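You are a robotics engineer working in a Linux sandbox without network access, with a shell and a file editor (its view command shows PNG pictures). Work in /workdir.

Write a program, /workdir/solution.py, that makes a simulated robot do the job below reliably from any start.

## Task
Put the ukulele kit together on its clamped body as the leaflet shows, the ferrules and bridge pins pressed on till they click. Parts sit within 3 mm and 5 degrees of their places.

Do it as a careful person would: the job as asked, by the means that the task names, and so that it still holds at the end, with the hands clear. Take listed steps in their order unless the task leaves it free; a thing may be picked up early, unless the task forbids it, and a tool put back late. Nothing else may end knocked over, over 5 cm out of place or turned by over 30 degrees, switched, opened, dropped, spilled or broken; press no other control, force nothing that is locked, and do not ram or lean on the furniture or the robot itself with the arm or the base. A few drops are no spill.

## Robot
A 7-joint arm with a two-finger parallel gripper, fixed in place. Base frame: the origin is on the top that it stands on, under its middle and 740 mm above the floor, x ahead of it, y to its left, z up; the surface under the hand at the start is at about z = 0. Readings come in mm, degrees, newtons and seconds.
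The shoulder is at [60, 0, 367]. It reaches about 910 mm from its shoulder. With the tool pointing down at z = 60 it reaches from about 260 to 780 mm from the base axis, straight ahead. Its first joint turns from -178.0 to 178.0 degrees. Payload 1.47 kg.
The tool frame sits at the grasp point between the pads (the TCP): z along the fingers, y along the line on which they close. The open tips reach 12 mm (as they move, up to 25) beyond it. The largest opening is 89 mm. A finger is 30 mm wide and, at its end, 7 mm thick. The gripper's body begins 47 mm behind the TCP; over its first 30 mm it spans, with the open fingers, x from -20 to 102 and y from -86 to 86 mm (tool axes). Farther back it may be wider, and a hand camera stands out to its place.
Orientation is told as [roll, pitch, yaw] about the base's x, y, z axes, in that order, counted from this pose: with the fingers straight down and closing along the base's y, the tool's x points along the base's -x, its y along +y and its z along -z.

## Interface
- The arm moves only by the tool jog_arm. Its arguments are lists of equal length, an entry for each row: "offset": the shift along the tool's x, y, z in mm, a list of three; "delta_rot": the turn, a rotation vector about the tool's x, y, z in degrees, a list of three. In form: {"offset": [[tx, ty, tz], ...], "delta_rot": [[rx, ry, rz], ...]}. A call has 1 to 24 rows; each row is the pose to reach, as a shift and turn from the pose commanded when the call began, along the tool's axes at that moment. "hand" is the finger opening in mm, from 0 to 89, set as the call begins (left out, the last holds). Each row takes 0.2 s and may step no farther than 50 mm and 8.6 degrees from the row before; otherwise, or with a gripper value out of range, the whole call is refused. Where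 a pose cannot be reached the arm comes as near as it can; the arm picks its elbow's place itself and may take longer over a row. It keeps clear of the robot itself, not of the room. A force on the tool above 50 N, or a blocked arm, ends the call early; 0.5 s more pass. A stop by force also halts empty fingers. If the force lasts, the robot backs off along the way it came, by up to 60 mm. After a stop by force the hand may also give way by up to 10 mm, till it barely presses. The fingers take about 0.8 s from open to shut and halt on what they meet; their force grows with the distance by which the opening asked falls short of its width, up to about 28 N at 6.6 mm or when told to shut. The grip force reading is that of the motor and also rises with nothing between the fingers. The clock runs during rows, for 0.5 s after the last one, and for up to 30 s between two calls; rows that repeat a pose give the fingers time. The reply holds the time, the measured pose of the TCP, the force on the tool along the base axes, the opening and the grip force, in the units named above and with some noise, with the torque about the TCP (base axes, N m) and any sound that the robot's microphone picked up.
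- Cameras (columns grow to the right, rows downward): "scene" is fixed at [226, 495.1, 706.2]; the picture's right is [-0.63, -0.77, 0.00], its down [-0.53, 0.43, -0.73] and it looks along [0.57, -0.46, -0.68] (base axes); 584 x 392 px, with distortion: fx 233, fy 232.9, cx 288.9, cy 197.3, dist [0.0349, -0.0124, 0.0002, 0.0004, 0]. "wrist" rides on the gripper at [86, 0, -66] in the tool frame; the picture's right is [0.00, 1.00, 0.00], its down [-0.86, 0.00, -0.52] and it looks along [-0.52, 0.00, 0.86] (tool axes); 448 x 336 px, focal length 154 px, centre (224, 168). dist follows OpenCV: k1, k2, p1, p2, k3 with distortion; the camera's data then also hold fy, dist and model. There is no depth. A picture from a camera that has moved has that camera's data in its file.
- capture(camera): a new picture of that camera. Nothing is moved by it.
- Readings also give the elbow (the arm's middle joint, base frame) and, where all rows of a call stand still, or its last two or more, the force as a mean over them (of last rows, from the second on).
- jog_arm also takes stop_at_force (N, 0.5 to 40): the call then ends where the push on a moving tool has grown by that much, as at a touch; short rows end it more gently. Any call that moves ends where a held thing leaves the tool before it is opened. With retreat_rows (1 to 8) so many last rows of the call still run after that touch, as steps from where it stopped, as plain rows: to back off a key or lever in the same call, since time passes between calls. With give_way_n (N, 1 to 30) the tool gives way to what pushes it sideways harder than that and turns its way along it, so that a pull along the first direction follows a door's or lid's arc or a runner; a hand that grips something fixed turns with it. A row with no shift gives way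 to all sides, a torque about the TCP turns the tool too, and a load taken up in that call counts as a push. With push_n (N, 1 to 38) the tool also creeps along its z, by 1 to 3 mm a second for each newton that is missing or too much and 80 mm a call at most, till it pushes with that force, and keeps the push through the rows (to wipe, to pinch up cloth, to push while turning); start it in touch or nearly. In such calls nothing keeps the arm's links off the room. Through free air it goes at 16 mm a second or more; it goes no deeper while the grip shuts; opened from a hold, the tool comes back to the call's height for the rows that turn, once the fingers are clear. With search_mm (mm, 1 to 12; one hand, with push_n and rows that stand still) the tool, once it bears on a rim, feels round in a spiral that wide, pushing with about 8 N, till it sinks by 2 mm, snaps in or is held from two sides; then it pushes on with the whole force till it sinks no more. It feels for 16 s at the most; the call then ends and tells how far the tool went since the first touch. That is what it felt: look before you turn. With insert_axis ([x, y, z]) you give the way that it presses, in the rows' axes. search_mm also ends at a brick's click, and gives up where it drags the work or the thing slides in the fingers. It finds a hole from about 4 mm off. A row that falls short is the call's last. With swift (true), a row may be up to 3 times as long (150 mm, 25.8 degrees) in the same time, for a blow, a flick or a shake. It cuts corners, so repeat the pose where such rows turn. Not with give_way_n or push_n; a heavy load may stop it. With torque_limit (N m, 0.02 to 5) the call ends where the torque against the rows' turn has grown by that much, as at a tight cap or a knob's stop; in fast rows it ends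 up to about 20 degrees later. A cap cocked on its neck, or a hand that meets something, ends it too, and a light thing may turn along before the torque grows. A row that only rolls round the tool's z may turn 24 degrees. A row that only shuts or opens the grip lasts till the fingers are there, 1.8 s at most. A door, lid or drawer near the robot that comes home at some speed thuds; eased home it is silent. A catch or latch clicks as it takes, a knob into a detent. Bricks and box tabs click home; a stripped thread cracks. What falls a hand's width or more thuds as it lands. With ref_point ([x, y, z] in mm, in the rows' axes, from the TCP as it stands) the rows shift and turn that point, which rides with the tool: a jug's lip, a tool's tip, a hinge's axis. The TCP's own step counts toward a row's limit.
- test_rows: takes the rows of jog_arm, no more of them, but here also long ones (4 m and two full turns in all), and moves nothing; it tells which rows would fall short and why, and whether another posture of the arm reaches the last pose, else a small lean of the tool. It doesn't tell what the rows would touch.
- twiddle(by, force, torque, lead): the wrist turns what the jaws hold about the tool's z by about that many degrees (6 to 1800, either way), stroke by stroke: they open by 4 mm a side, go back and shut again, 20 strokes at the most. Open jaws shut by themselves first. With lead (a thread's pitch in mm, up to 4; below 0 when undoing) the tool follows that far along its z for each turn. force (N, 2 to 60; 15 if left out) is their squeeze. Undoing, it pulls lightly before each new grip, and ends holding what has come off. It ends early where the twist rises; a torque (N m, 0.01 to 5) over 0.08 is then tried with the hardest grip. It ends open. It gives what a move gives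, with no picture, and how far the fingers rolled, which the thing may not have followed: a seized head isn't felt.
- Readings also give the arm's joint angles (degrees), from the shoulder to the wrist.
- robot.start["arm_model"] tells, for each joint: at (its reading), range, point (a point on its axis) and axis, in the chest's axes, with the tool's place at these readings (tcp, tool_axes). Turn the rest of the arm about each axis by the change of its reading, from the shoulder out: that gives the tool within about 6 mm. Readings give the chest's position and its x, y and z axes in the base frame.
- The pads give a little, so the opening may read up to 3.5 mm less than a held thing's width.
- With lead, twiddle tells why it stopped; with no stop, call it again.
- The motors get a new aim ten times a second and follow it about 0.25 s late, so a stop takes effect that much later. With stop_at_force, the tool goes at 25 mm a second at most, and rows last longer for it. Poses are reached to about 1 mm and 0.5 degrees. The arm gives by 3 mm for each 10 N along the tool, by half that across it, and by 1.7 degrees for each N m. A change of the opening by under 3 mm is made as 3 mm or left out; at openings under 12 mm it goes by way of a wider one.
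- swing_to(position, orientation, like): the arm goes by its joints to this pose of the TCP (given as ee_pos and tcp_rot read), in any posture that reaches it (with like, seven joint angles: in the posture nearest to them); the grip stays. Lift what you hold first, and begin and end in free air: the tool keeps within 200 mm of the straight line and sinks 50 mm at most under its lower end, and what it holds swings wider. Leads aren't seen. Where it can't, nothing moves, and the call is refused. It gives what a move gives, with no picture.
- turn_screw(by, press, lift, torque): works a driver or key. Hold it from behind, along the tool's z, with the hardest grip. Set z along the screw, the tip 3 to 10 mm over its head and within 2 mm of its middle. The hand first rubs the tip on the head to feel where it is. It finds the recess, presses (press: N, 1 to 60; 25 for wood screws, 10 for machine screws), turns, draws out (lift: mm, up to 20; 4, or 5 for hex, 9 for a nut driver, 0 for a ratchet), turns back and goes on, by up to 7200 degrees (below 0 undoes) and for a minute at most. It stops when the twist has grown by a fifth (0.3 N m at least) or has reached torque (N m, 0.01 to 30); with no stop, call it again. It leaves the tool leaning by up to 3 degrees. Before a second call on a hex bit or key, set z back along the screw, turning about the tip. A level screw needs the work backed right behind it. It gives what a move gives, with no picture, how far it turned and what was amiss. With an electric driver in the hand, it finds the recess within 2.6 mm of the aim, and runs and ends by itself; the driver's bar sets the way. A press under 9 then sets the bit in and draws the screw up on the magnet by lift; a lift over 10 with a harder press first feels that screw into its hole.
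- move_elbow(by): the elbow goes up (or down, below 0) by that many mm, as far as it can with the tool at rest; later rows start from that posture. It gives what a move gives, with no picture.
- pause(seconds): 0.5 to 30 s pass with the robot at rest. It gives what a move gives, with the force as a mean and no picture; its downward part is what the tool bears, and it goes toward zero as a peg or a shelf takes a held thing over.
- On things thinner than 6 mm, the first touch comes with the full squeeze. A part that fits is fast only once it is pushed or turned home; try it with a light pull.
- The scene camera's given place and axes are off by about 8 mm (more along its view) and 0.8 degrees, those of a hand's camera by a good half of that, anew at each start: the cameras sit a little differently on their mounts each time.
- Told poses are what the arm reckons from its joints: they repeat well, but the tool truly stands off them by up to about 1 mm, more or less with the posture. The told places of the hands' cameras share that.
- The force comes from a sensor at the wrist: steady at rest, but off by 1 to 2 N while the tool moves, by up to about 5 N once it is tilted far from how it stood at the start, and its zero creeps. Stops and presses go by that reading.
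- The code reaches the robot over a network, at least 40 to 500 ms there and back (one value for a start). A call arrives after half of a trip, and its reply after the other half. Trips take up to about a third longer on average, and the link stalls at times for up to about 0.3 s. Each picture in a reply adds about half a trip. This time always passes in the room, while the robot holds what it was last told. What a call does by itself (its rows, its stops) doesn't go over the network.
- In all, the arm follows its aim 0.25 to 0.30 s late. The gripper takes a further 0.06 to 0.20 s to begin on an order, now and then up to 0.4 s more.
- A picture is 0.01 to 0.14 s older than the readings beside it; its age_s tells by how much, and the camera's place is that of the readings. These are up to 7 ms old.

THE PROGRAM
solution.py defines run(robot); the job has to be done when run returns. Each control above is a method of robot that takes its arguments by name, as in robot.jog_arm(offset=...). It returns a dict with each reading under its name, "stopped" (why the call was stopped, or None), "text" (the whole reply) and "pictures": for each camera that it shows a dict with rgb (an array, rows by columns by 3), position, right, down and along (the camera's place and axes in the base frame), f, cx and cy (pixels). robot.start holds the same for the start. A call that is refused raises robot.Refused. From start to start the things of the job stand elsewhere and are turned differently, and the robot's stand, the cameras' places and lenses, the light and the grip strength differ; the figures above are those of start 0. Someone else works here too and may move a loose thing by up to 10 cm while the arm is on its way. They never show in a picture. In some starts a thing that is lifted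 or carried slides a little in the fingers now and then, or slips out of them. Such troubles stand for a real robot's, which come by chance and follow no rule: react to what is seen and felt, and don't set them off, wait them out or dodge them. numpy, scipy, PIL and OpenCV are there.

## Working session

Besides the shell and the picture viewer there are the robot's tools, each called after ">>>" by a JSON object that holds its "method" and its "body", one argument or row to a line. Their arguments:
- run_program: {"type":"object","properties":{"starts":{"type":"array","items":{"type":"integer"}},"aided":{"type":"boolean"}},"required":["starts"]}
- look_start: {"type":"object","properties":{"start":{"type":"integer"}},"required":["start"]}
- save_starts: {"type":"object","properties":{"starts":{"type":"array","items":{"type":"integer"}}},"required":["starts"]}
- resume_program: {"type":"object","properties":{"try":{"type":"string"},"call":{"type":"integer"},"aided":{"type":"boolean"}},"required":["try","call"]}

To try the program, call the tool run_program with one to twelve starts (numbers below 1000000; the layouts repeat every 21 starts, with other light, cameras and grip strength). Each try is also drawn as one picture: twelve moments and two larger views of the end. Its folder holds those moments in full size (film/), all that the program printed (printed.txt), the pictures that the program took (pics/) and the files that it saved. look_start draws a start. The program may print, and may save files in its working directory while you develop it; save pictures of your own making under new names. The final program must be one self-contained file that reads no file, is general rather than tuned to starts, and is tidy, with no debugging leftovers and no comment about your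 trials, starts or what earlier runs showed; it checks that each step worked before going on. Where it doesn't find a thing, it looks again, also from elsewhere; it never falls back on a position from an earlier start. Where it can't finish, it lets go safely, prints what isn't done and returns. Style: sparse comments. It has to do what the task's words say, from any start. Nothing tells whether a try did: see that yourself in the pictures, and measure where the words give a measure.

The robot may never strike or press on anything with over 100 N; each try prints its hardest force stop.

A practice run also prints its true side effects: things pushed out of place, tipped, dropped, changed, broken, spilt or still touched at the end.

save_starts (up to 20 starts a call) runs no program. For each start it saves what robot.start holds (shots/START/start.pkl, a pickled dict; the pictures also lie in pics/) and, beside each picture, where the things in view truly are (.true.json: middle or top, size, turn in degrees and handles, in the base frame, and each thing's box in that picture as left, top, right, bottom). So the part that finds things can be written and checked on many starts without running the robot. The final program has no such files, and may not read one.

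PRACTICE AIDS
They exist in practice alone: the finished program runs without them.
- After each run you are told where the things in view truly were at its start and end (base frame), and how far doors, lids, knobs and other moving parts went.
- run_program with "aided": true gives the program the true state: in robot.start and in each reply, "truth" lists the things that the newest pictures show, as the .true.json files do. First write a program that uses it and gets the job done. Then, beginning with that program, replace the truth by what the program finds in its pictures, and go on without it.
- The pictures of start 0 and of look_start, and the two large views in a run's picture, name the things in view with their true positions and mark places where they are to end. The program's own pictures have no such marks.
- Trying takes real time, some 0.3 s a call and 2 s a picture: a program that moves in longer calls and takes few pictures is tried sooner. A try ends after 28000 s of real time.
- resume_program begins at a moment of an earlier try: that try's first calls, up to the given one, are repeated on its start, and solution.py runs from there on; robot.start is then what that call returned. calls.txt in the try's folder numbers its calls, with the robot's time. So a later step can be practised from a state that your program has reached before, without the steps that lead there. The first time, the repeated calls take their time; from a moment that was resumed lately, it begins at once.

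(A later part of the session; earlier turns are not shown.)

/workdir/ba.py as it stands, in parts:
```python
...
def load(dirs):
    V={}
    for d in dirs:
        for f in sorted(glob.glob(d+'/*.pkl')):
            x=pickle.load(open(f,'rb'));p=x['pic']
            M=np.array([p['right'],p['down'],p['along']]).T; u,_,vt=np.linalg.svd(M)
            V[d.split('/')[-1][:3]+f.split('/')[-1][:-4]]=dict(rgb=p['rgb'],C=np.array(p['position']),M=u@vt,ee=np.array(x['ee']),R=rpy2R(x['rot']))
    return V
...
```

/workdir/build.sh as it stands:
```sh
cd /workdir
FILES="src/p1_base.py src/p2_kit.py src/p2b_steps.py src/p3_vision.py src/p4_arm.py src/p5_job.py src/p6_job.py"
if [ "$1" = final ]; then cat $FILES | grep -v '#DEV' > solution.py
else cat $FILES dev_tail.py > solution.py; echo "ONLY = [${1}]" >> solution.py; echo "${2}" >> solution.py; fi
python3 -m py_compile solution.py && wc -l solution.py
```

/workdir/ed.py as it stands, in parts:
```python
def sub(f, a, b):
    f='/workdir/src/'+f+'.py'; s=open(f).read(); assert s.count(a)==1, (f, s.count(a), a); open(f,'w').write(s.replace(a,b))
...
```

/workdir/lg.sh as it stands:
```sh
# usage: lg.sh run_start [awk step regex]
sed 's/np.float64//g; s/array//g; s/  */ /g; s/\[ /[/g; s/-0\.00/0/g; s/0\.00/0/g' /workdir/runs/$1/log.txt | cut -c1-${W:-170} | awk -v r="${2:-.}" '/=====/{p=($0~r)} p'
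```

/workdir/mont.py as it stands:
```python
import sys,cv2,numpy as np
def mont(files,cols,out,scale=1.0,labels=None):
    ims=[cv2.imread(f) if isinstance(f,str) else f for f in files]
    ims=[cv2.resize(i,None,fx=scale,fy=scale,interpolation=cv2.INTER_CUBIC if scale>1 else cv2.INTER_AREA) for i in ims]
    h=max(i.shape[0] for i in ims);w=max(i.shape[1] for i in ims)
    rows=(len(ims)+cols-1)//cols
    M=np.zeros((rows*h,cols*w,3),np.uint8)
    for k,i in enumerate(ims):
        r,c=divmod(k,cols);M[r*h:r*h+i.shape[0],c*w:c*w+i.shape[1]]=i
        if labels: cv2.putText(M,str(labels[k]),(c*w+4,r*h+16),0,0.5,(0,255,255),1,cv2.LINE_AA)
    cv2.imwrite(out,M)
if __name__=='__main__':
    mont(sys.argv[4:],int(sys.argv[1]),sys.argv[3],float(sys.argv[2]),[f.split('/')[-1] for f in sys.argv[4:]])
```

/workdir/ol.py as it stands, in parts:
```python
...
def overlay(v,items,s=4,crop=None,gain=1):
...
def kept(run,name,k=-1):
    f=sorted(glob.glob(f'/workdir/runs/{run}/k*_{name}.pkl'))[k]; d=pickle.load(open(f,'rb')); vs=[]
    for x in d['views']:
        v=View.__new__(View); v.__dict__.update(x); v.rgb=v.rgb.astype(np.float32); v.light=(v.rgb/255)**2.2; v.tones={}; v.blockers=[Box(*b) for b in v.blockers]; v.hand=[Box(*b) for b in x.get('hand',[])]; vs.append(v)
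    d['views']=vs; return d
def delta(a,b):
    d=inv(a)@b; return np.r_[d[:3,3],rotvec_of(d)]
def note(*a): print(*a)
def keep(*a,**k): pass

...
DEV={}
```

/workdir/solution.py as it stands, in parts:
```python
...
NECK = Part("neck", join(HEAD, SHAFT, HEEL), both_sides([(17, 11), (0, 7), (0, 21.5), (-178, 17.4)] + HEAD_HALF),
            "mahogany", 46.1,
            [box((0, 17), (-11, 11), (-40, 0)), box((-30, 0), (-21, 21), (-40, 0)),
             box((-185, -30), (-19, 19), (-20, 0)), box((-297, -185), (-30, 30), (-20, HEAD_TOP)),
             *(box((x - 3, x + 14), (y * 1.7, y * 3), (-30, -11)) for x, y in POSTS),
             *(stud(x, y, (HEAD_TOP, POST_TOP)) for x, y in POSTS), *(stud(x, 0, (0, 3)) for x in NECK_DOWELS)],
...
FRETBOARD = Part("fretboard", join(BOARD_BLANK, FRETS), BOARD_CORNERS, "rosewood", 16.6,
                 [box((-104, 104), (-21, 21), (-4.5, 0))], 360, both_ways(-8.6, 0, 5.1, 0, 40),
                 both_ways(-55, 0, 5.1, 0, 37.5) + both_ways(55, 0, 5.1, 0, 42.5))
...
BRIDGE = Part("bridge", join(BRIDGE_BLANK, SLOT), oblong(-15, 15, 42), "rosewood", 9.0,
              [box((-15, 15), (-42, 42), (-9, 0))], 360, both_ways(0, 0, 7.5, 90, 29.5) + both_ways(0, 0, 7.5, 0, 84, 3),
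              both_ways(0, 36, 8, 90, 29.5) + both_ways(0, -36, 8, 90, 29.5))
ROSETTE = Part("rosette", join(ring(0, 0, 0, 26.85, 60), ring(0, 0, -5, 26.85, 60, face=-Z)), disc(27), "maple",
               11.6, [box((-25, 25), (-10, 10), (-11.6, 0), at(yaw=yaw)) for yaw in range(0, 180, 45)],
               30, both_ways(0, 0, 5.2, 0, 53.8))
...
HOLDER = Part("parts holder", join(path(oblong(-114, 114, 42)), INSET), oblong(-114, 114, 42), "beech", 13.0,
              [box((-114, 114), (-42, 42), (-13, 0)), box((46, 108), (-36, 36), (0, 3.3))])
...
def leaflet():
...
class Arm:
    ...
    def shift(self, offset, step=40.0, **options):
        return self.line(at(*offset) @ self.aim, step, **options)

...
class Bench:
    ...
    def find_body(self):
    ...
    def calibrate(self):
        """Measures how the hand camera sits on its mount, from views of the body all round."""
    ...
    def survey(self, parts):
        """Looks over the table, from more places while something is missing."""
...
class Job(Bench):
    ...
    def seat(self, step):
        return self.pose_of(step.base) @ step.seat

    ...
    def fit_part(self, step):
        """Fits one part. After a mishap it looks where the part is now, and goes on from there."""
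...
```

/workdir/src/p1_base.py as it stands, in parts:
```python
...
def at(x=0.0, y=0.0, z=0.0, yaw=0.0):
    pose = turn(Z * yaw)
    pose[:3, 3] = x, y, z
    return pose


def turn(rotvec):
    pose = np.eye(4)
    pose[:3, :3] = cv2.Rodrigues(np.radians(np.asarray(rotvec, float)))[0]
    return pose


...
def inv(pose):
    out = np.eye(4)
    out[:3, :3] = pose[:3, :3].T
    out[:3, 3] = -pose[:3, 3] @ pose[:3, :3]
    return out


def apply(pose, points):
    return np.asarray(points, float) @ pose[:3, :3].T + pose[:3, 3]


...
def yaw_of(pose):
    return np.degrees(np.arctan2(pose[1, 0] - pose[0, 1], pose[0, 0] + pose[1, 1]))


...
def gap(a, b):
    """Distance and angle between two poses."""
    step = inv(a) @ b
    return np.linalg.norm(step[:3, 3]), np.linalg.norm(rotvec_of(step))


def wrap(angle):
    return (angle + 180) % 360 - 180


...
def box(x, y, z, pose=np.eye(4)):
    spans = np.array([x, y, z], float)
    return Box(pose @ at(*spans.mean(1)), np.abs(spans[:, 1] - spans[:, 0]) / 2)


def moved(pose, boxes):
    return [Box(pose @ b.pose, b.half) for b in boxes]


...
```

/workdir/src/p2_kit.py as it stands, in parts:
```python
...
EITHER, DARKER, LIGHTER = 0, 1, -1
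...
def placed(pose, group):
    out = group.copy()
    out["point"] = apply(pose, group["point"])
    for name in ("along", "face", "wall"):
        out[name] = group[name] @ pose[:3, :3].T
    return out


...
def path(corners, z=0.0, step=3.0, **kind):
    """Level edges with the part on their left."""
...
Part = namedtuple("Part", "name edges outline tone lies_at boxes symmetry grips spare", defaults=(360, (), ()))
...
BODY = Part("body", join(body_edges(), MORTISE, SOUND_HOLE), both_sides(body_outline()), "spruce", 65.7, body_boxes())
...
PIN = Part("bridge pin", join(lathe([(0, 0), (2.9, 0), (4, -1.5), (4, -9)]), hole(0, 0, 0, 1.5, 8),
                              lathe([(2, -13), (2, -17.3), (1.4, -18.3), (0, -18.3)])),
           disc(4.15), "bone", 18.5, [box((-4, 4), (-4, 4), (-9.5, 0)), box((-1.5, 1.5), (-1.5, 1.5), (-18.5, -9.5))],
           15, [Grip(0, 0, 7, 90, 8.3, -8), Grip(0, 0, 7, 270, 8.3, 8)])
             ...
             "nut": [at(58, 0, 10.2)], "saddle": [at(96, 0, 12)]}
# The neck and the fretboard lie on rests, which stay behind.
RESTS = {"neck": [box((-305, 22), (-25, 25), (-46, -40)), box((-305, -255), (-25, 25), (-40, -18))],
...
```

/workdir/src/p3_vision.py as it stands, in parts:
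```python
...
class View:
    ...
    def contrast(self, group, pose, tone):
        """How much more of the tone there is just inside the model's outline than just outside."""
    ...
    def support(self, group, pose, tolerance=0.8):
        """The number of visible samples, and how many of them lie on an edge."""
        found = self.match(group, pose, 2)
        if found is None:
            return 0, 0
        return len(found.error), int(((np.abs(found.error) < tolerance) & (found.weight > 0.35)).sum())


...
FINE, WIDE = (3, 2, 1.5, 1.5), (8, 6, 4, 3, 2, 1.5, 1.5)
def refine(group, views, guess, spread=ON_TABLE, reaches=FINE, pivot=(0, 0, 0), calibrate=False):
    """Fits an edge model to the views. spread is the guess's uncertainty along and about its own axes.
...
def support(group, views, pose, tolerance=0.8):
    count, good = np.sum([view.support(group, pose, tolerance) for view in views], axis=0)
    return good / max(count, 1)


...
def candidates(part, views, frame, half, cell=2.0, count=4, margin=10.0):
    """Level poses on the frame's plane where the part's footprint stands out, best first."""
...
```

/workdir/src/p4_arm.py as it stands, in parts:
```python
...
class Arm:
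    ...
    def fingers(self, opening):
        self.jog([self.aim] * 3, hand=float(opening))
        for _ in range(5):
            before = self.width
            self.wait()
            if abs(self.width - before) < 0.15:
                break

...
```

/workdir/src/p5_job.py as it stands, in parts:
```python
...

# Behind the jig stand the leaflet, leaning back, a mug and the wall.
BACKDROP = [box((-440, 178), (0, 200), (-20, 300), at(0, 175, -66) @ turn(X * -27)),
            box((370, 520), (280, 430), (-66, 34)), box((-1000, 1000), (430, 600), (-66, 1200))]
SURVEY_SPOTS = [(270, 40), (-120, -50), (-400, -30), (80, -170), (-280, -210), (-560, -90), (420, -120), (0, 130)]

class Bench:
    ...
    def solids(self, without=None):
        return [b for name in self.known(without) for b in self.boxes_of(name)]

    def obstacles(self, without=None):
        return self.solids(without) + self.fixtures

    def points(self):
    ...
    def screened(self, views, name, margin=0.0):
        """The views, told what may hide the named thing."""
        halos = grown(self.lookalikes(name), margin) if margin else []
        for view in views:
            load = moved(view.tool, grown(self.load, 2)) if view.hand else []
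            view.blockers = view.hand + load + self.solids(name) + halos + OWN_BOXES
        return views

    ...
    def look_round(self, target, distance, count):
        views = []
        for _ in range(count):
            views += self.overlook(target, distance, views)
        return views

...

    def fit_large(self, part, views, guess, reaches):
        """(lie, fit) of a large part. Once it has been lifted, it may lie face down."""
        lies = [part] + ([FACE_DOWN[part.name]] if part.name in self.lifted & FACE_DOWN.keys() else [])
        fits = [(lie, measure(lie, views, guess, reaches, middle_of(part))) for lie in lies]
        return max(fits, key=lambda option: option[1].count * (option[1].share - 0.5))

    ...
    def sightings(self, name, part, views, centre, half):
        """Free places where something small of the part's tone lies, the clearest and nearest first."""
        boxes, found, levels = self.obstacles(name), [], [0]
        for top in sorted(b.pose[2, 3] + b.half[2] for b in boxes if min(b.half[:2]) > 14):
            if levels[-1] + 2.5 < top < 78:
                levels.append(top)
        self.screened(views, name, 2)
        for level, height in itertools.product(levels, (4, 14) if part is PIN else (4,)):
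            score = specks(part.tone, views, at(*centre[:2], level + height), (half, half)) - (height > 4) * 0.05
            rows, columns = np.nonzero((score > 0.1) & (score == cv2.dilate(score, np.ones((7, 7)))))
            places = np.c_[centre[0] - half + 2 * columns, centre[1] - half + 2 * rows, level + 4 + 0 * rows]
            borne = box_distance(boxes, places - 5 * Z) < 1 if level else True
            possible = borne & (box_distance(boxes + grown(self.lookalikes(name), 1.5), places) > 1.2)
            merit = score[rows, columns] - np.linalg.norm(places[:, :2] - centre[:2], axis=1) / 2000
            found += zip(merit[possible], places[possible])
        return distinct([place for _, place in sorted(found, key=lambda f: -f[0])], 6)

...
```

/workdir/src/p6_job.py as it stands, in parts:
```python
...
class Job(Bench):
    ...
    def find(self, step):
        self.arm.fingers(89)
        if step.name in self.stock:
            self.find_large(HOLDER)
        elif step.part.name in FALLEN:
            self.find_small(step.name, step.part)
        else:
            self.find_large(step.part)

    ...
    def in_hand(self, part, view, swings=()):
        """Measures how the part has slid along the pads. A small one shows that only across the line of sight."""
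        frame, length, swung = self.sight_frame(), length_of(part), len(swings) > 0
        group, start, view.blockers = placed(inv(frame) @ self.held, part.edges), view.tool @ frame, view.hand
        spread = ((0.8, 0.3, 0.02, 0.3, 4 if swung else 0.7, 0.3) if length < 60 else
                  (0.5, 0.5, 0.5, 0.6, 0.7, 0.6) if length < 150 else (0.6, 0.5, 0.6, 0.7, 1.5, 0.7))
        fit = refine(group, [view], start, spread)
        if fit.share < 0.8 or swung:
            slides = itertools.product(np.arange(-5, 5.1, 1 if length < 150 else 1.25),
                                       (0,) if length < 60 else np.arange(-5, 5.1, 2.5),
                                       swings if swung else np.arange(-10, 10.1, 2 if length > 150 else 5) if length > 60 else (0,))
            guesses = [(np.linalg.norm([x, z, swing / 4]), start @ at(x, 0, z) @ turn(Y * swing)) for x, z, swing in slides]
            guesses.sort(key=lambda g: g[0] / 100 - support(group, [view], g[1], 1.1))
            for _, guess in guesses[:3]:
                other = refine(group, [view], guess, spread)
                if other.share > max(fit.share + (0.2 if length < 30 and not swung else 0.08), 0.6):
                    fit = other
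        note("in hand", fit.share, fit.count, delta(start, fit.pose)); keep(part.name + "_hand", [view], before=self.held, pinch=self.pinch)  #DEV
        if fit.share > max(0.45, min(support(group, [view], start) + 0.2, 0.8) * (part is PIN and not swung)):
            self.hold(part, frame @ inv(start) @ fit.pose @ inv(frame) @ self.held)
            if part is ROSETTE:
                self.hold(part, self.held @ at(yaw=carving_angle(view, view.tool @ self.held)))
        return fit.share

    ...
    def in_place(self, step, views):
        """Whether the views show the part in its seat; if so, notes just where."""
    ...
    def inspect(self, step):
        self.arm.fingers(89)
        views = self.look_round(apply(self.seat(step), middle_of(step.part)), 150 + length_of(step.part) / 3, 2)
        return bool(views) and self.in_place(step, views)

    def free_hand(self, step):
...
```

View /workdir/v/a.png

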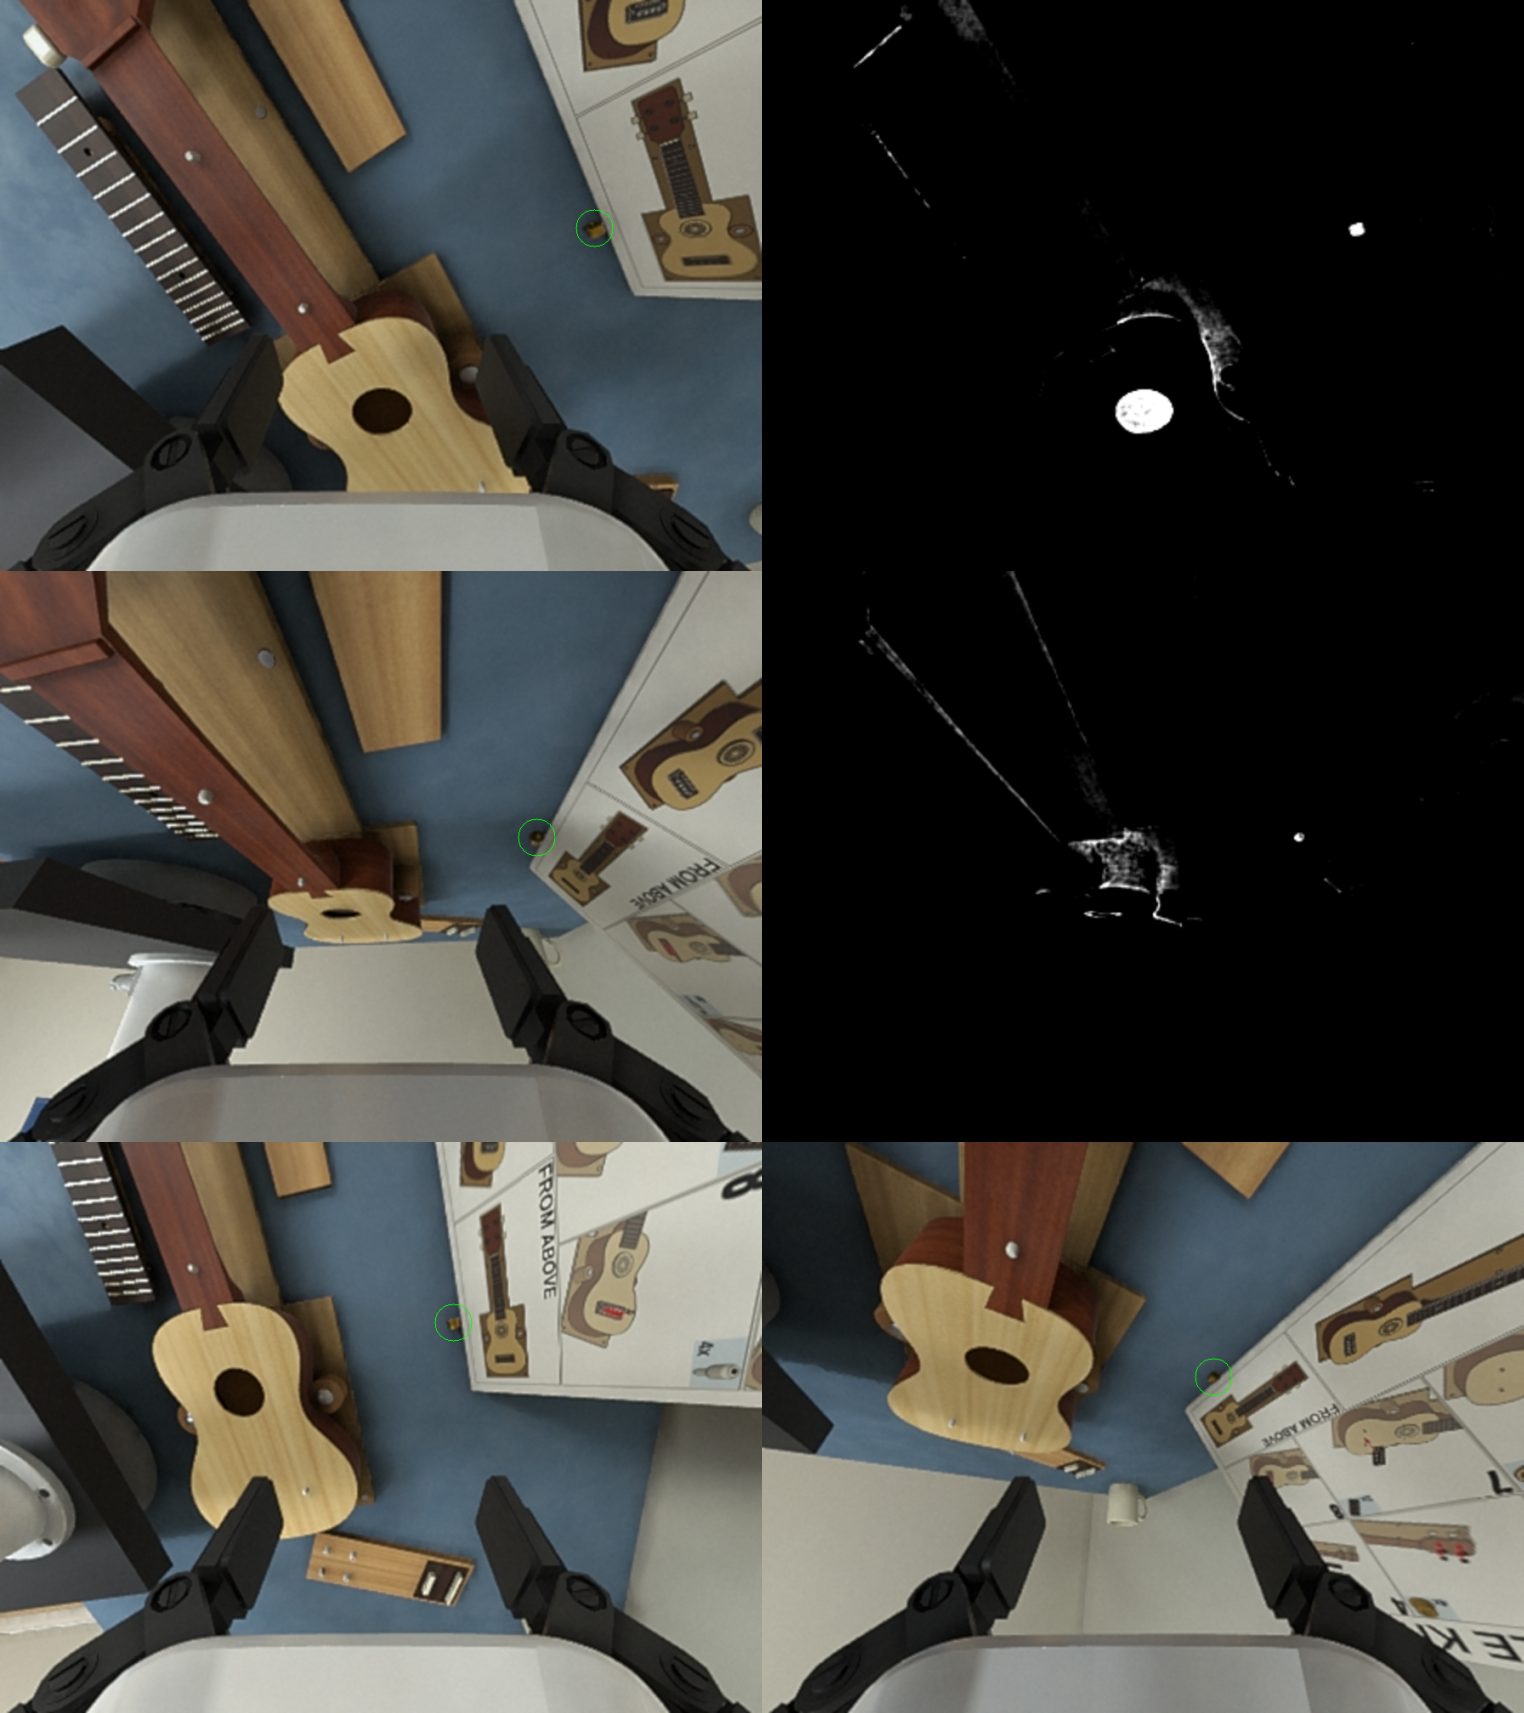

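```bash
cd /workdir && cat > t2.py <<'E'
from ol import *
import json,re
B={}
for f in glob.glob('runs/0[23]*_start*/log.txt'):
    s=int(re.search(r'start(\d+)',f)[1])%21
    for l in open(f):
        if l.startswith('calibrated'):
            w=re.findall(r'-?\d+\.?\d*',l); B[s]=at(float(w[-4]),float(w[-3]),0,float(w[-1])); break
for s in range(20):
    T={}
    for f in glob.glob(f'shots/{s}/**/*.true.json',recursive=True):
        j=json.load(open(f)); j=j.get('things',j) if isinstance(j,dict) else j
        for t in j: T[t['name']]=t
    t=T.get('leaflet')
    if t: print(s,apply(inv(B[s]),t['centre']),wrap(t['yaw']-yaw_of(B[s])),{k:v for k,v in t.items() if k not in('name','centre','box','yaw')})
for s,c,y in ((9,(617,-222),-139),(10,(620,-173),-137),(15,(566,-248),-133),(17,(497,-335),-130),(18,(589,-241),-141),(0,(582,-236),-130),(1,(681,-168),-133),(2,(585,309),-94),(3,(585,216),-85),(4,(587,186),-98)):
    print(s,apply(inv(B[s]),(*c,133)),wrap(y-yaw_of(B[s])))
E
python3 t2.py
```

```text
1 [-214.34  320.32  133.  ] 2.0 {'size': [420.0, 193.0, 265.0], 'tilt': 0, 'foot_top_z': [0.0, 265.0]}
2 [-161.24  304.12  133.  ] -3.8700000000000045 {'size': [420.0, 193.0, 265.0], 'tilt': 0, 'foot_top_z': [0.0, 265.0]}
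3 [-167.45  304.95  133.  ] 4.969999999999999 {'size': [420.0, 193.0, 265.0], 'tilt': 0, 'foot_top_z': [0.0, 265.0]}
4 [-37.65 306.85 133.  ] -8.030000000000001 {'size': [420.0, 193.0, 265.0], 'tilt': 0, 'foot_top_z': [0.0, 265.0]}
6 [-172.75  291.93  133.  ] -2.1899999999999977 {'size': [420.0, 193.0, 265.0], 'tilt': 0, 'foot_top_z': [0.0, 265.0]}
7 [-49.71 311.83 133.  ] -2.1100000000000136 {'size': [420.0, 193.0, 265.0], 'tilt': 0, 'foot_top_z': [0.0, 265.0]}
9 [-132.19  311.8   133.  ] -3.8400000000000034 {'size': [420.0, 193.0, 265.0], 'tilt': 0, 'foot_top_z': [0.0, 265.0]}
13 [-133.05  292.06  133.  ] -3.819999999999993 {'size': [420.0, 193.0, 265.0], 'tilt': 0, 'foot_top_z': [0.0, 265.0]}
15 [-76.47 295.39 133.  ] 2.0500000000000114 {'size': [420.0, 193.0, 265.0], 'tilt': 0, 'foot_top_z': [0.0, 265.0]}
16 [-168.38  294.71  133.  ] 1.2799999999999727 {'size': [420.0, 193.0, 265.0], 'tilt': 0, 'foot_top_z': [0.0, 265.0]}
17 [-66.11 308.15 133.  ] 5.0 {'size': [420.0, 193.0, 265.0], 'tilt': 0, 'foot_top_z': [0.0, 265.0]}
18 [-97.23 306.97 133.  ] -6.0800000000000125 {'size': [420.0, 193.0, 265.0], 'tilt': 0, 'foot_top_z': [0.0, 265.0]}
9 [-132.19  311.8   133.  ] -3.8400000000000034
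10 [-168.13  281.28  133.  ] -1.960000000000008
15 [-76.47 295.39 133.  ] 2.0500000000000114
17 [-66.11 308.15 133.  ] 5.0
18 [-97.23 306.97 133.  ] -6.0800000000000125
0 [-98.33 297.18 133.  ] 5.3700000000000045
1 [-214.34  320.32  133.  ] 2.0
2 [-161.24  304.12  133.  ] -3.8700000000000045
3 [-167.45  304.95  133.  ] 4.969999999999999
4 [-37.65 306.85 133.  ] -8.030000000000001
```

```bash
cd /workdir && grep -n "thud\|left the tool" runs/032_start87/calls.txt | head -3; awk '$0 ~ /50[3-9]\.[0-9]|51[0-9]\.[0-9]/' runs/032_start87/calls.txt | cut -c1-150 | head -12; cat ed.py; cat exp3.py | head -40
```

```text
323 505.9 s jog_arm
324 507.6 s jog_arm
325 508.7 s pause
326 510.2 s jog_arm
327 512.2 s jog_arm
328 513.4 s pause
329 513.7 s test_rows
330 515.8 s jog_arm
331 516.0 s capture
332 516.4 s test_rows
333 519.5 s jog_arm
334 519.6 s capture
def sub(f, a, b):
    f='/workdir/src/'+f+'.py'; s=open(f).read(); assert s.count(a)==1, (f, s.count(a), a); open(f,'w').write(s.replace(a,b))
def cut(f, a, b, new):
    f='/workdir/src/'+f+'.py'; s=open(f).read(); assert s.count(a)==1,(f,a,s.count(a)); i=s.index(a); j=s.index(b,i+1) if b else len(s); open(f,'w').write(s[:i]+new+s[j:])

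def run(robot):
    job, steps = Job(robot), leaflet()
    job.prepare(steps); S = {s.name: s for s in steps}; DEV.update(job=job)
    real = Job.seat
    def seat(self, step):
        return real(self, step) if step.base in ("body",) or step.base in DONE else seat(self, S[step.base]) @ step.seat
    Job.seat = seat; DONE = []
    for name, rounds in PLAN:
        step = S[name]; note("=====", name, job.arm.reading["time_s"])
        if not rounds:
            if "pin" in name: DROPS[name] = "tumble"
            try: job.fit_part(step); DONE.append(name); print(name, "ok")
            except Trouble as t: print(name, "FAILED", t)
            continue
        try:
            job.fetch(step, False)
            for k in range(rounds):
                DEV["round"] = k
                if k in ALT: ALT[k]()
                try: force_drop(job, name, step.part, "tumble")
                except Dropped: job.free_hand(step)
                for attempt in range(2):
                    try: job.fetch(step, False); print(name, k, "ok"); break
                    except Trouble as t: note("TROUBLE", t); print(name, k, t); job.free_hand(step)
                else: break
            if job.held is not None: job.put_down(name, step.part)
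        except Trouble as t: print(name, "FAILED", t); job.free_hand(step)
ALT = {}
```

```bash
cd /workdir && cat > e1.py <<'E'
from ed import *
sub('p2_kit', '''# The neck and the fretboard lie on rests''', '''SHEET = turn(X * 63.2)
LEAFLET = Part("leaflet", placed(SHEET, path([(-210, 200), (-210, 0), (210, 0), (210, 200)], step=8, beyond=DARKER)),
               [(-210, 0), (210, 0), (210, 30), (-210, 30)], "bone", 0, [box((-211, 211), (0, 298), (-150, 0), SHEET)])
# The neck and the fretboard lie on rests''')
sub('p5_job', '''# Behind the jig stand the leaflet, leaning back, a mug and the wall.
BACKDROP = [box((-440, 178), (0, 200), (-20, 300), at(0, 175, -66) @ turn(X * -27)),
            box((370, 520), (280, 430), (-66, 34)), box((-1000, 1000), (430, 600), (-66, 1200))]
''', '''# Behind the jig stand the leaflet, leaning back, a mug and the wall.
LEAFLET_ROOM = [box((-440, 178), (-20, 300), (-200, 0), at(0, 175, -66) @ SHEET)]
BACKDROP = [box((370, 520), (280, 430), (-66, 34)), box((-1000, 1000), (430, 600), (-66, 1200))]
''')
sub('p5_job', '''        return self.solids(without) + self.fixtures
''', '''        unmeasured = "body" in self.where and LEAFLET.name not in self.where
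        return self.solids(without) + self.fixtures + (moved(self.body, LEAFLET_ROOM) if unmeasured else [])
''')
sub('p5_job', '''    def fit_large(self''', '''    def find_leaflet(self):
        """Measures where the leaflet stands, since what is dropped may roll up to its foot."""
        views = self.look_round(apply(self.body, (-130, 190, -65)), 330, 2)
        frame = self.body @ at(-130, 215, -BODY.lies_at)
        for _, pose in candidates(LEAFLET, views, frame, (380, 110), cell=4, count=3, margin=20) if views else ():
            facing = at(0, 15, 0, 180 * (pose[:3, 1] @ frame[:3, 1] < 0)) @ at(y=-15)
            fit = refine(LEAFLET.edges, self.screened(views, LEAFLET.name), pose @ facing, (15, 15, 1, 1, 0.1, 5), (12,) + WIDE)
            note("leaflet", fit.share, fit.count, delta(self.body, fit.pose)); keep("leaflet", views, body=self.body)  #DEV
            if fit.share > 0.7 and fit.count > 60 and gap(fit.pose, frame)[1] < 20:
                self.where[LEAFLET.name] = LEAFLET, fit.pose
                return

    def fit_large(self''')
sub('p5_job', '''            possible = borne & (''', '''            borne &= np.linalg.norm(places - self.body[:3, 3], axis=1) > 24
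            possible = borne & (''')
sub('p6_job', '''        self.arm.fingers(89)
        if step.name in self.stock:
''', '''        self.arm.fingers(89)
        if step.name in self.lifted and LEAFLET.name not in self.where:
            self.find_leaflet()
        if step.name in self.stock:
''')
sub('p6_job', '''        if fit.share > max(0.45, min(support(group, [view], start) + 0.2, 0.8) * (part is PIN and not swung)):
''', '''        # Edges behind the part can draw the fit away from it; then less of its tone lies within the outline.
        strayed = view.contrast(group, fit.pose, part.tone) < view.contrast(group, start, part.tone) - 0.12
        needed = max(0.45, min(support(group, [view], start) + 0.2, 0.8) * (part is PIN and not swung))
        if strayed: note("  strayed")  #DEV
        if fit.share > needed and not strayed:
''')
sub('p6_job', '''        return bool(views) and self.in_place(step, views)
''', '''        return bool(views) and (self.in_place(step, views) or self.in_place(step, views[:1]))
''')
E
python3 e1.py; cat > t2.py <<'E'
from ol import *
ims=[]
body=at(279.39,48.04,65.65,-89.98)
for k in (0,1,5):
    d=kept('032_start87','wideferrule4',k); views=d['views']
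    frame = body @ at(-130, 215, -BODY.lies_at)
    for sc, pose in candidates(LEAFLET, views, frame, (380, 110), cell=4, count=3, margin=20):
        facing = at(0, 15, 0, 180 * (pose[:3, 1] @ frame[:3, 1] < 0)) @ at(y=-15)
        fit = refine(LEAFLET.edges, views, pose @ facing, (15, 15, 1, 1, 0.1, 5), (12,) + WIDE)
        print(k,round(sc,2),delta(body,pose@facing),round(fit.share,2),fit.count,delta(body,fit.pose))
        if len(ims)<=(0,1,5).index(k)*2: ims+=[overlay(v,[(LEAFLET.edges,fit.pose)],2) for v in views]
print(delta(body,at(585,216,0,-85)@at(0,-96.5)))
mont(ims,2,'v/a.png',0.85)
E
python3 t2.py
```

```text
0 0.47 [-129.21  218.02  -65.7     0.      0.      3.  ] 0.77 98 [-147.54  213.4   -66.04   -5.61   -0.15    4.71]
0 0.45 [-56.43 222.08 -65.7    0.     0.     6.  ] 0.55 110 [ 28.72 226.41 -64.56   0.94   0.01   4.58]
0 0.45 [-12.43 226.08 -65.7    0.     0.     6.  ] 0.52 111 [ 33.08 227.21 -65.09   0.55   0.01   4.64]
1 0.56 [-136.43  214.08  -65.7     0.      0.      6.  ] 0.93 179 [-160.15  211.14  -63.61   -2.36   -0.22    4.45]
1 0.55 [-180.43  210.08  -65.7     0.      0.      6.  ] 0.97 179 [-159.33  208.92  -62.48   -2.9    -0.17    4.67]
1 0.53 [-92.43 218.08 -65.7    0.     0.     6.  ] 0.51 182 [-93.96 219.28 -65.19  -0.2   -0.01   4.68]
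5 0.46 [-141.21  214.02  -65.7     0.      0.      3.  ] 0.99 103 [-157.29  211.42  -64.48   -2.72   -0.16    4.57]
5 0.44 [-93.21 214.02 -65.7    0.     0.     3.  ] 0.46 136 [-65.2  219.49 -65.23   0.28   0.01   4.67]
5 0.43 [-49.21 218.02 -65.7    0.     0.     3.  ] 0.49 136 [-24.46 223.27 -65.66  -1.21  -0.03   4.71]
[-159.48  209.53  -65.65    0.      0.      4.98]
```

```bash
cd /workdir && cat > e1.py <<'E'
from ed import *
sub('p2_kit', 'SHEET = turn(X * 63.2)', 'SHEET = at(z=2) @ turn(X * 60.3)')
sub('p2_kit', '[box((-211, 211), (0, 298), (-150, 0), SHEET)]', '[box((-211, 211), (-2, 303), (-150, 0), SHEET)]')
sub('p5_job', 'box((-440, 178), (-20, 300), (-200, 0), at(0, 175, -66) @ SHEET)', 'box((-440, 178), (0, 200), (-20, 300), at(0, 175, -66) @ turn(X * -27))')
sub('p5_job', '(15, 15, 1, 1, 0.1, 5)', '(15, 15, 0.5, 0.3, 0.1, 5)')
sub('p5_job', 'if fit.share > 0.7 and fit.count > 60 and', 'if fit.share > 0.8 and fit.count > 60 and')
E
python3 e1.py; sed -i 's/(15, 15, 1, 1, 0.1, 5)/(15, 15, 0.5, 0.3, 0.1, 5)/' t2.py; python3 t2.py
cat > exp7.py <<'E'

def run(robot):
    robot.start["pictures"] = {**robot.capture(camera="scene")["pictures"], **robot.capture(camera="wrist")["pictures"]}
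    job, steps = Job(robot), leaflet()
    job.arm.fingers(89)
    job.arm.shift((0, 0, max(0, 330 - job.arm.pose[2, 3])))
    job.find_body(); job.calibrate()
    job.where["neck"] = NECK, job.body @ steps[0].seat
    job.survey([FRETBOARD, BRIDGE, ROSETTE, HOLDER])
    S = {s.name: s for s in steps}
    for name in DONE: job.where[name] = S[name].part, job.seat(S[name])
    job.trail[LOST] = [np.array(p, float) for p in TRAIL]; job.lifted.add(LOST)
    note("=====", LOST)
    job.fit_part(S[LOST])
E
sh build.sh '' 'ATTEMPTS=4; DEV["short"]=1'; cat exp7.py >> solution.py; echo 'DONE=["ferrule 1","ferrule 2","ferrule 3"]; LOST="ferrule 4"; TRAIL=[(379,-269,22),(345,164,100)]' >> solution.py
```

```text
0 0.47 [-129.21  218.02  -65.7     0.      0.      3.  ] 0.86 96 [-156.21  210.75  -65.46    0.05   -0.03    4.59]
0 0.45 [-56.43 222.08 -65.7    0.     0.     6.  ] 0.53 110 [ 36.95 226.41 -65.54   0.05  -0.02   4.61]
0 0.45 [-12.43 226.08 -65.7    0.     0.     6.  ] 0.52 110 [ 37.56 226.47 -65.53   0.05  -0.02   4.61]
1 0.56 [-136.43  214.08  -65.7     0.      0.      6.  ] 0.94 179 [-159.93  210.46  -65.15    0.11   -0.1     4.52]
1 0.55 [-180.43  210.08  -65.7     0.      0.      6.  ] 0.97 179 [-159.32  208.99  -64.54   -0.05   -0.04    4.69]
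1 0.53 [-92.43 218.08 -65.7    0.     0.     6.  ] 0.53 181 [-95.26 216.29 -65.57  -0.01   0.03   4.66]
5 0.46 [-141.21  214.02  -65.7     0.      0.      3.  ] 1.0 102 [-157.88  210.45  -65.52   -0.13   -0.05    4.59]
5 0.44 [-93.21 214.02 -65.7    0.     0.     3.  ] 0.48 129 [-87.28 216.34 -65.67   0.    -0.     4.67]
5 0.43 [-49.21 218.02 -65.7    0.     0.     3.  ] 0.47 136 [-24.02 221.52 -65.68  -0.     0.     4.71]
[-159.48  209.53  -65.65    0.      0.      4.98]
2179 solution.py
```

>>> {"method": "resume_program", "body": {
  "try": "032_start87",
  "call": 328
}}

```text
start 87: the program crashed; ended at 1273 s after 473 calls; force stops 0; side effects: none; picture: runs/033_start87/film.png
truly, at the start (base frame, mm): ukulele neck middle [365.0, 373.0, 31.0], turned -89.0 degrees; fretboard middle [189.0, 250.0, 15.0], turned -94.0 degrees; bridge middle [51.0, 444.0, 5.0], turned -18.0 degrees; carved rosette middle [143.0, 438.0, 6.0], turned -57.0 degrees; bone nut middle [425.0, -268.0, 18.0], turned -25.0 degrees; bone saddle middle [459.0, -284.0, 19.0], turned -25.0 degrees; bridge pin middle [295.0, -186.0, 14.0], turned -115.0 degrees; brass ferrule middle [364.0, -218.0, 18.0], turned -115.0 degrees; bridge pin middle [278.0, -223.0, 14.0], turned -115.0 degrees; brass ferrule middle [347.0, -254.0, 18.0], turned -115.0 degrees; bridge pin middle [328.0, -201.0, 14.0], turned -115.0 degrees; brass ferrule middle [397.0, -233.0, 18.0], turned -115.0 degrees; bridge pin middle [311.0, -238.0, 14.0], turned -115.0 degrees; brass ferrule middle [380.0, -269.0, 18.0], turned -115.0 degrees; parts holder middle [372.0, -244.0, 8.0], turned -115.0 degrees; leaflet middle [585.0, 216.0, 133.0], turned -85.0 degrees
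truly, at the end (base frame, mm): ukulele neck middle [283.0, 261.0, 51.0], turned -91.0 degrees; fretboard middle [189.0, 250.0, 15.0], turned -94.0 degrees; bridge middle [51.0, 444.0, 5.0], turned -18.0 degrees; carved rosette middle [143.0, 438.0, 6.0], turned -57.0 degrees; bone nut middle [425.0, -268.0, 18.0], turned -25.0 degrees; bone saddle middle [459.0, -284.0, 19.0], turned -25.0 degrees; brass ferrule middle [400.0, 350.0, 6.0], turned 0.0 degrees; neck rest middle [365.0, 370.0, 14.0], turned -89.0 degrees; leaflet middle [585.0, 216.0, 133.0], turned -85.0 degrees; fretboard rest middle [189.0, 252.0, 6.0], turned -94.0 degrees
ferrule 4 - the fingers could not get down to the ferrule 4
ferrule 4 - the fingers could not get down to the ferrule 4
ferrule 4 - the fingers could not get down to the ferrule 4
ferrule 4 - the fingers could not get down to the ferrule 4
Traceback (most recent call last):
  File "solution.py", line 2193, in run
    job.fit_part(S[LOST])
    ~~~~~~~~~~~~^^^^^^^^^
  File "solution.py", line 2053, in fit_part
    raise troubles[-1]
  File "solution.py", line 2045, in fit_part
    self.fetch(step, search=bool(troubles) and isinstance(troubles[-1], (Moved, Unreachable)))
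    ~~~~~~~~~~^^^^^^^^^^^^^^^^^^^^^^^^^^^^^^^^^^^^^^^^^^^^^^^^^^^^^^^^^^^^^^^^^^^^^^^^^^^^^^^^
  File "solution.py", line 1789, in fetch
    self.pick(name, spare)
    ~~~~~~~~~^^^^^^^^^^^^^
  File "solution.py", line 2156, in _p
    _pick(self, name, choice)
    ~~~~~^^^^^^^^^^^^^^^^^^^^
  File "solution.py", line 1648, in pick
    raise Moved(f"the fingers could not get down to the {name}")
<run_path>.Moved: the fingers could not get down to the ferrule 4
```

```bash
cd /workdir && W=200 sh lg.sh 033_start87 '= ferrule 4' | grep -v "^ push\|straighten\|^down" | head -60; ls runs/033_start87 | tr '\n' ' '
```

```text
===== ferrule 4
leaflet 1.0 153 [-161.89 209.72 -64.72 0.10 0.09 4.84]
sightings [345.00 164.00 0] [[491.0, 74.0, 4.0], [299.0, 332.0, 63.0], [341.0, 54.0, 13.0], [347.0, 76.0, 13.0], [331.0, 112.0, 13.0]]
make out [490.06 72.79 4.00] 0.71 (False, False, ([490.06, 72.79, 12.50]), 94) []
choose 7.9 (0, 0, (12.2), 90, (9.0), 11, 2.1, None) 0 [10 425.00 26.00 354.00 0 0] True 
source 0.77 0.64 56 [0.28 -0.56 -0.01 0 0 1.70] [490.60 73.11 12.49]
at [-0.17 0.15 0.11 0.20 0.40 -0.01] [0.10 0 -0.30]
floor -0.53 [0.20 -0.30 0]
closed 8.7 27.8 [0.10 0.10 -0.10]
put down [47.00 479.00 30 313.00 0 0] [399.36 347.88 17.65]
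make out [397.91 349.94 4.00] 0.68 (False, False, ([397.91, 349.94, 12.52]), 87) []
choose 3.01 (0, 0, 11.8, 180, 13.2, -3, 0, (-16, 34)) 0 [46.00 483.00 29.00 41.00 0 -16.00] True 
source 0.59 0.38 56 [-0.78 0.70 0 0 0 3.16] [397.16 349.20 12.51]
at [-1.17 0.15 -4.46 -0.29 0.30 0.02] [-0.60 -0.70 0.70]
TROUBLE the fingers could not get down to the ferrule 4
make out [399.86 349.26 4.00] 0.62 (False, False, ([399.86, 349.26, 12.50]), 88) []
sightings [397.16 349.20 0] [[401.0, 349.0, 4.0], [301.0, 375.0, 63.0], [313.0, 373.0, 13.0], [307.0, 385.0, 13.0], [365.0, 525.0, 4.0]]
make out [315.16 395.20 12.93] 0 None []
sightings [397.16 349.20 0] [[401.0, 349.0, 4.0], [365.0, 527.0, 4.0], [313.0, 383.0, 13.0], [205.0, 283.0, 4.0]]
choose 5.01 (0, 0, 11.8, 180, 13.2, -3, 0, (-16, 34)) 0 [45.00 484.00 29.00 42.00 0 -16.00] True 
source 0.84 0.72 56 [-0.13 0.11 -0.01 0 0 2.34] [399.74 349.13 12.49]
at [-0.89 -0.26 -4.66 -0.25 -0.10 -0.17] [0.20 -0.30 0.40]
TROUBLE the fingers could not get down to the ferrule 4
make out [399.48 349.37 4.00] 0.62 (False, False, ([399.48, 349.37, 12.50]), 88) []
sightings [399.74 349.13 0] [[402.0, 349.0, 4.0], [302.0, 375.0, 63.0], [312.0, 373.0, 13.0], [272.0, 377.0, 63.0], [380.0, 525.0, 4.0]]
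make out [313.74 395.13 12.93] 0 None []
sightings [399.74 349.13 0] [[400.0, 349.0, 4.0], [316.0, 387.0, 13.0], [350.0, 523.0, 4.0], [366.0, 525.0, 4.0], [308.0, 349.0, 13.0]]
choose 7.01 (0, 0, 11.8, 180, 13.2, -3, 0, (-16, 34)) 0 [45.00 484.00 29.00 42.00 0 -16.00] True 
source 0.84 0.78 56 [-0.18 -0.30 -0.01 0 0 1.59] [399.77 349.18 12.49]
at [-0.98 -0.27 -4.43 -0.06 0.20 -0.22] [-0.50 -0.70 1.30]
TROUBLE the fingers could not get down to the ferrule 4
make out [399.79 349.30 4.00] 0.58 (False, False, ([399.79, 349.30, 12.50]), 88) []
sightings [399.77 349.18 0] [[402.0, 349.0, 4.0], [272.0, 381.0, 63.0], [314.0, 371.0, 13.0], [270.0, 429.0, 4.0], [356.0, 523.0, 4.0]]
make out [271.77 385.18 62.69] 0 None []
sightings [399.77 349.18 0] [[272.0, 381.0, 63.0], [394.0, 351.0, 4.0], [402.0, 349.0, 4.0], [360.0, 527.0, 4.0], [330.0, 109.0, 13.0]]
make out [332.92 113.20 12.93] 0.43 (False, False, ([332.92, 113.20, 21.43]), -90) []
sightings [490.60 73.11 0] [[369.0, 15.0, 13.0], [345.0, 67.0, 13.0], [353.0, 53.0, 13.0], [371.0, 31.0, 13.0], [345.0, 77.0, 13.0]]
make out [356.60 9.11 34.69] 0 None []
make out [344.60 15.11 34.69] 0 None []
make out [341.87 74.76 12.93] 0.18 (False, False, ([341.87, 74.76, 21.43]), 113) []
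make out [350.60 43.11 12.93] 0 None []
make out [340.60 63.11 69.69] 0 None []
make out [354.60 45.11 12.93] 0 None []
make out [350.60 47.11 12.93] 0 None []
choose 9.01 (0, 0, 11.8, 180, 13.2, -3, 0, (-16, 34)) 0 [45.00 484.00 29.00 42.00 0 -16.00] True 
choose 1.12 (0, 0, (12.2), 270, (9.0), 0, 1.0, None) 0 [46.00 487.00 26.00 132.00 0 0] True 
source 0.89 0.55 54 [0.23 1.76 0 0 0 0.93] [398.04 349.60 12.50]
at [-0.64 -0.09 -5.17 -0.10 0 -0.10] [0 -0.10 0.80]
TROUBLE the fingers could not get down to the ferrule 4
calls.txt film film.png k001_leaflet.pkl k002_wideferrule4.pkl k003_smallferrule.pkl k004_ferrule4_src.pkl k005_smallferrule.pkl k006_ferrule4_src.pkl k007_smallferrule.pkl k008_wideferrule4.pkl k009_smallferrule.pkl k010_wideferrule4.pkl k011_ferrule4_src.pkl k012_smallferrule.pkl k013_wideferrule4.pkl k014_smallferrule.pkl k015_wideferrule4.pkl k016_ferrule4_src.pkl k017_smallferrule.pkl k018_wideferrule4.pkl k019_smallferrule.pkl k020_wideferrule4.pkl k021_smallferrule.pkl k022_wideferrule4.pkl k023_smallferrule.pkl k024_smallferrule.pkl k025_smallferrule.pkl k026_smallferrule.pkl k027_smallferrule.pkl k028_smallferrule.pkl k029_smallferrule.pkl k030_ferrule4_src.pkl log.txt pics printed.txt solution.py 
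```

```bash
cd /workdir && for s in 88 82 73 84; do echo "## $s"; W=110 sh lg.sh 032_start$s '= (neck|ferrule|fretboard|nut|check)' | grep "^head\|^socket\|in place\|=====" | sed 's/^socket [0-9.]* [0-9]* \[[^]]*\]/sock/' | tr '\n' ' ' | sed 's/===== /\n/g' ; echo; done; grep -c . runs/032_start73/log.txt;  W=150 sh lg.sh 032_start73 '= saddle' | grep '!!'
```

```text
## 88

neck 44.8 sock [0.11 -0.56 0.23 -0.01 -0.01 -0.08] in place neck 1.0 56 [-0.86 -0.04 0.08 0 0 -0.48] 0 head 0.93 150 [-0.39 0.56 0.54 0.01 -0.03 -0.20] 
ferrule 1 164.4 sock [-1.08 0.11 0.55 -0.05 0.01 0.05] 
ferrule 2 304.4 sock [-0.32 1.40 0.53 0 -0.02 -0.27] 
ferrule 3 383.9 sock [-0.98 1.58 0.49 -0.03 0 -0.36] 
ferrule 4 468.9 sock [-1.01 1.64 0.32 -0.04 0.03 -0.47] 
fretboard 556.2 sock [0.68 0.42 -0.34 0.01 -0.02 -0.37] in place fretboard 0.94 203 [0.12 1.04 0.73 0.01 0.05 -0.49] 0 
nut 619.2 sock [0.12 0.17 -0.31 -0.02 0.09 -0.07] in place nut 1.0 64 [-0.59 -0.28 -0.05 0 0 0.12] 0 
check 1188.3 in place nut 0.97 128 [0.27 -0.05 -0.04 0 0 0.22] 0 in place rosette 0.98 94 [-0.01 -0.16 -0.11 0 0.01 0] -0.26 in place saddle 1.0 92 [1.44 0.49 -0.55 -0.02 0 0.07] 0 
## 82

neck 92.5 sock [-0.22 0.47 0.19 0.02 -0.02 -0.02] in place neck 0.8 40 [-0.10 0.55 -0.06 0 -0.01 0.07] 0 head 0.88 150 [-0.28 0.64 0.96 0 -0.02 -0.09] 
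ferrule 1 217.0 sock [-0.27 -0.30 1.09 0.07 -0.02 0.17] 
ferrule 2 323.7 sock [-0.40 0.23 0.77 -0.05 -0.08 0.11] 
ferrule 3 428.2 sock [-0.03 -0.05 0.71 -0.01 -0.05 0.15] 
ferrule 4 534.0 sock [-0.17 0.35 0.66 0 -0.12 0.04] 
fretboard 654.8 sock [0.46 0.05 0 0 0.01 0.12] in place fretboard 0.85 196 [0.32 0.52 0.73 0 0.08 -0.16] 0 
nut 736.8 sock [-0.05 0.18 -0.09 0.03 -0.03 -0.06] in place nut 1.0 64 [-0.30 0.10 -0.05 0 0 0.02] 0 
check 1444.5 in place nut 0.97 128 [0.31 0.27 -0.03 0 0.01 -0.04] 0 in place rosette 0.91 120 [-0.28 -0.19 0.08 -0.01 0.03 0] 0.35 in place saddle 0.96 92 [1.65 -0.19 -0.43 -0.01 0 -0.19] 0 
## 73

neck 50.8 sock [0.57 0.91 -0.14 0 -0.01 0.07] in place neck 0.98 50 [-0.26 0.37 0.05 0 0 -0.13] 0 head 0.95 146 [-0.18 1.00 0.82 0.01 0.01 -0.08] 
ferrule 1 177.5 sock [-0.47 -0.42 0.69 -0.03 -0.03 0.35] 
ferrule 2 271.0 sock [-0.39 -1.04 0.44 -0.04 -0.04 0.36] 
ferrule 3 375.3 sock [-0.52 -1.22 0.62 0.11 -0.01 0.38] 
ferrule 4 456.9 sock [-0.25 -1.56 0.58 0 -0.15 0.49] 
fretboard 549.7 sock [-0.14 -1.03 -0.28 0.01 0.04 0.63] in place fretboard 0.97 187 [-0.38 -0.50 0.47 0 0.06 0.57] 0 
nut 626.2 sock [-0.02 -0.23 0.15 0 0.01 0.04] in place nut 1.0 57 [-0.45 -0.98 0.04 0 0 0.02] 0 
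check 1192.0 in place nut 0.98 128 [0.10 -1.15 0.02 0 0.01 -0.20] 0 in place rosette 0.92 120 [-0.69 -0.14 0.08 -0.01 0.01 0] -0.18 in place saddle 0.93 92 [2.20 0.79 -0.49 0 0 0.03] 0 
## 84

neck 61.6 sock [-0.08 -0.99 0.37 0.03 -0.01 0.01] in place neck 0.74 38 [-0.32 -0.74 -0.01 0 0 -0.27] 0 head 0.93 150 [-0.43 -0.03 0.61 -0.01 -0.04 -0.27] 
ferrule 1 209.7 sock [-0.63 0.50 0.51 -0.02 0 -0.21] 
ferrule 2 306.1 sock [-1.01 0.41 0.34 -0.05 -0.02 -0.35] 
ferrule 3 402.7 sock [-1.15 0.26 0.70 0.01 -0.01 -0.55] 
ferrule 4 534.5 sock [-1.06 1.37 0.44 0.03 -0.01 -0.54] 
fretboard 630.2 sock [-0.90 0 -0.41 0 -0.05 -0.48] in place fretboard 0.97 190 [-1.06 0.14 0.23 0.01 0.07 -0.44] 0 
nut 707.7 sock [0.18 -0.78 0.32 0.01 0.01 0.01] in place nut 1.0 64 [-0.23 -0.53 -0.02 0 0 -0.24] 0 
check 1381.8 in place nut 0.91 128 [0.27 -0.63 0.16 0 0.01 -0.27] 0 in place rosette 0.98 94 [-0.28 -0.81 -0.07 0 0.01 0] 0.15 in place saddle 0.94 93 [1.18 1.04 -0.40 0.01 0 -0.18] 0 
524
 !! short ((3.804964230389816), (0.4310344862877867)) [-50.3, -12.8, 7.7, 175.6, 8.5, 17.3, -95.5] [0.30 2.80 11.20]
 !! short ((5.415796495095032), (1.0210012076331563)) [17.0, 32.5, -3.4, 123.5, -24.6, 71.7, 165.8] [8.40 -6.60 0.60]
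 !! short ((5.61455195571904), (1.072047900303321)) [17.1, 32.5, -3.4, 123.5, -24.7, 71.7, 165.8] [1.40 -0.10 0]
 !! short ((4.964876634922576), (1.053300293602225)) [17.3, 30.3, -3.3, 123.8, -23.8, 74.5, 164.8] [1.50 -0.40 -0.50]
```

```bash
cd /workdir && ls start0 start0/pics; cat start0/pics/000_scene.true.json 2>/dev/null | head -c 1500; python3 -c "
import cv2
im=cv2.imread('start0/pics/000_scene.png'); print(im.shape); cv2.imwrite('v/a.png',cv2.resize(im,None,fx=2.5,fy=2.5,interpolation=cv2.INTER_CUBIC) if im.shape[1]<800 else im)"
```

```text
start0:
pics

start0/pics:
000_scene.json
000_scene.png
000_wrist.json
000_wrist.png
(392, 584, 3)
```

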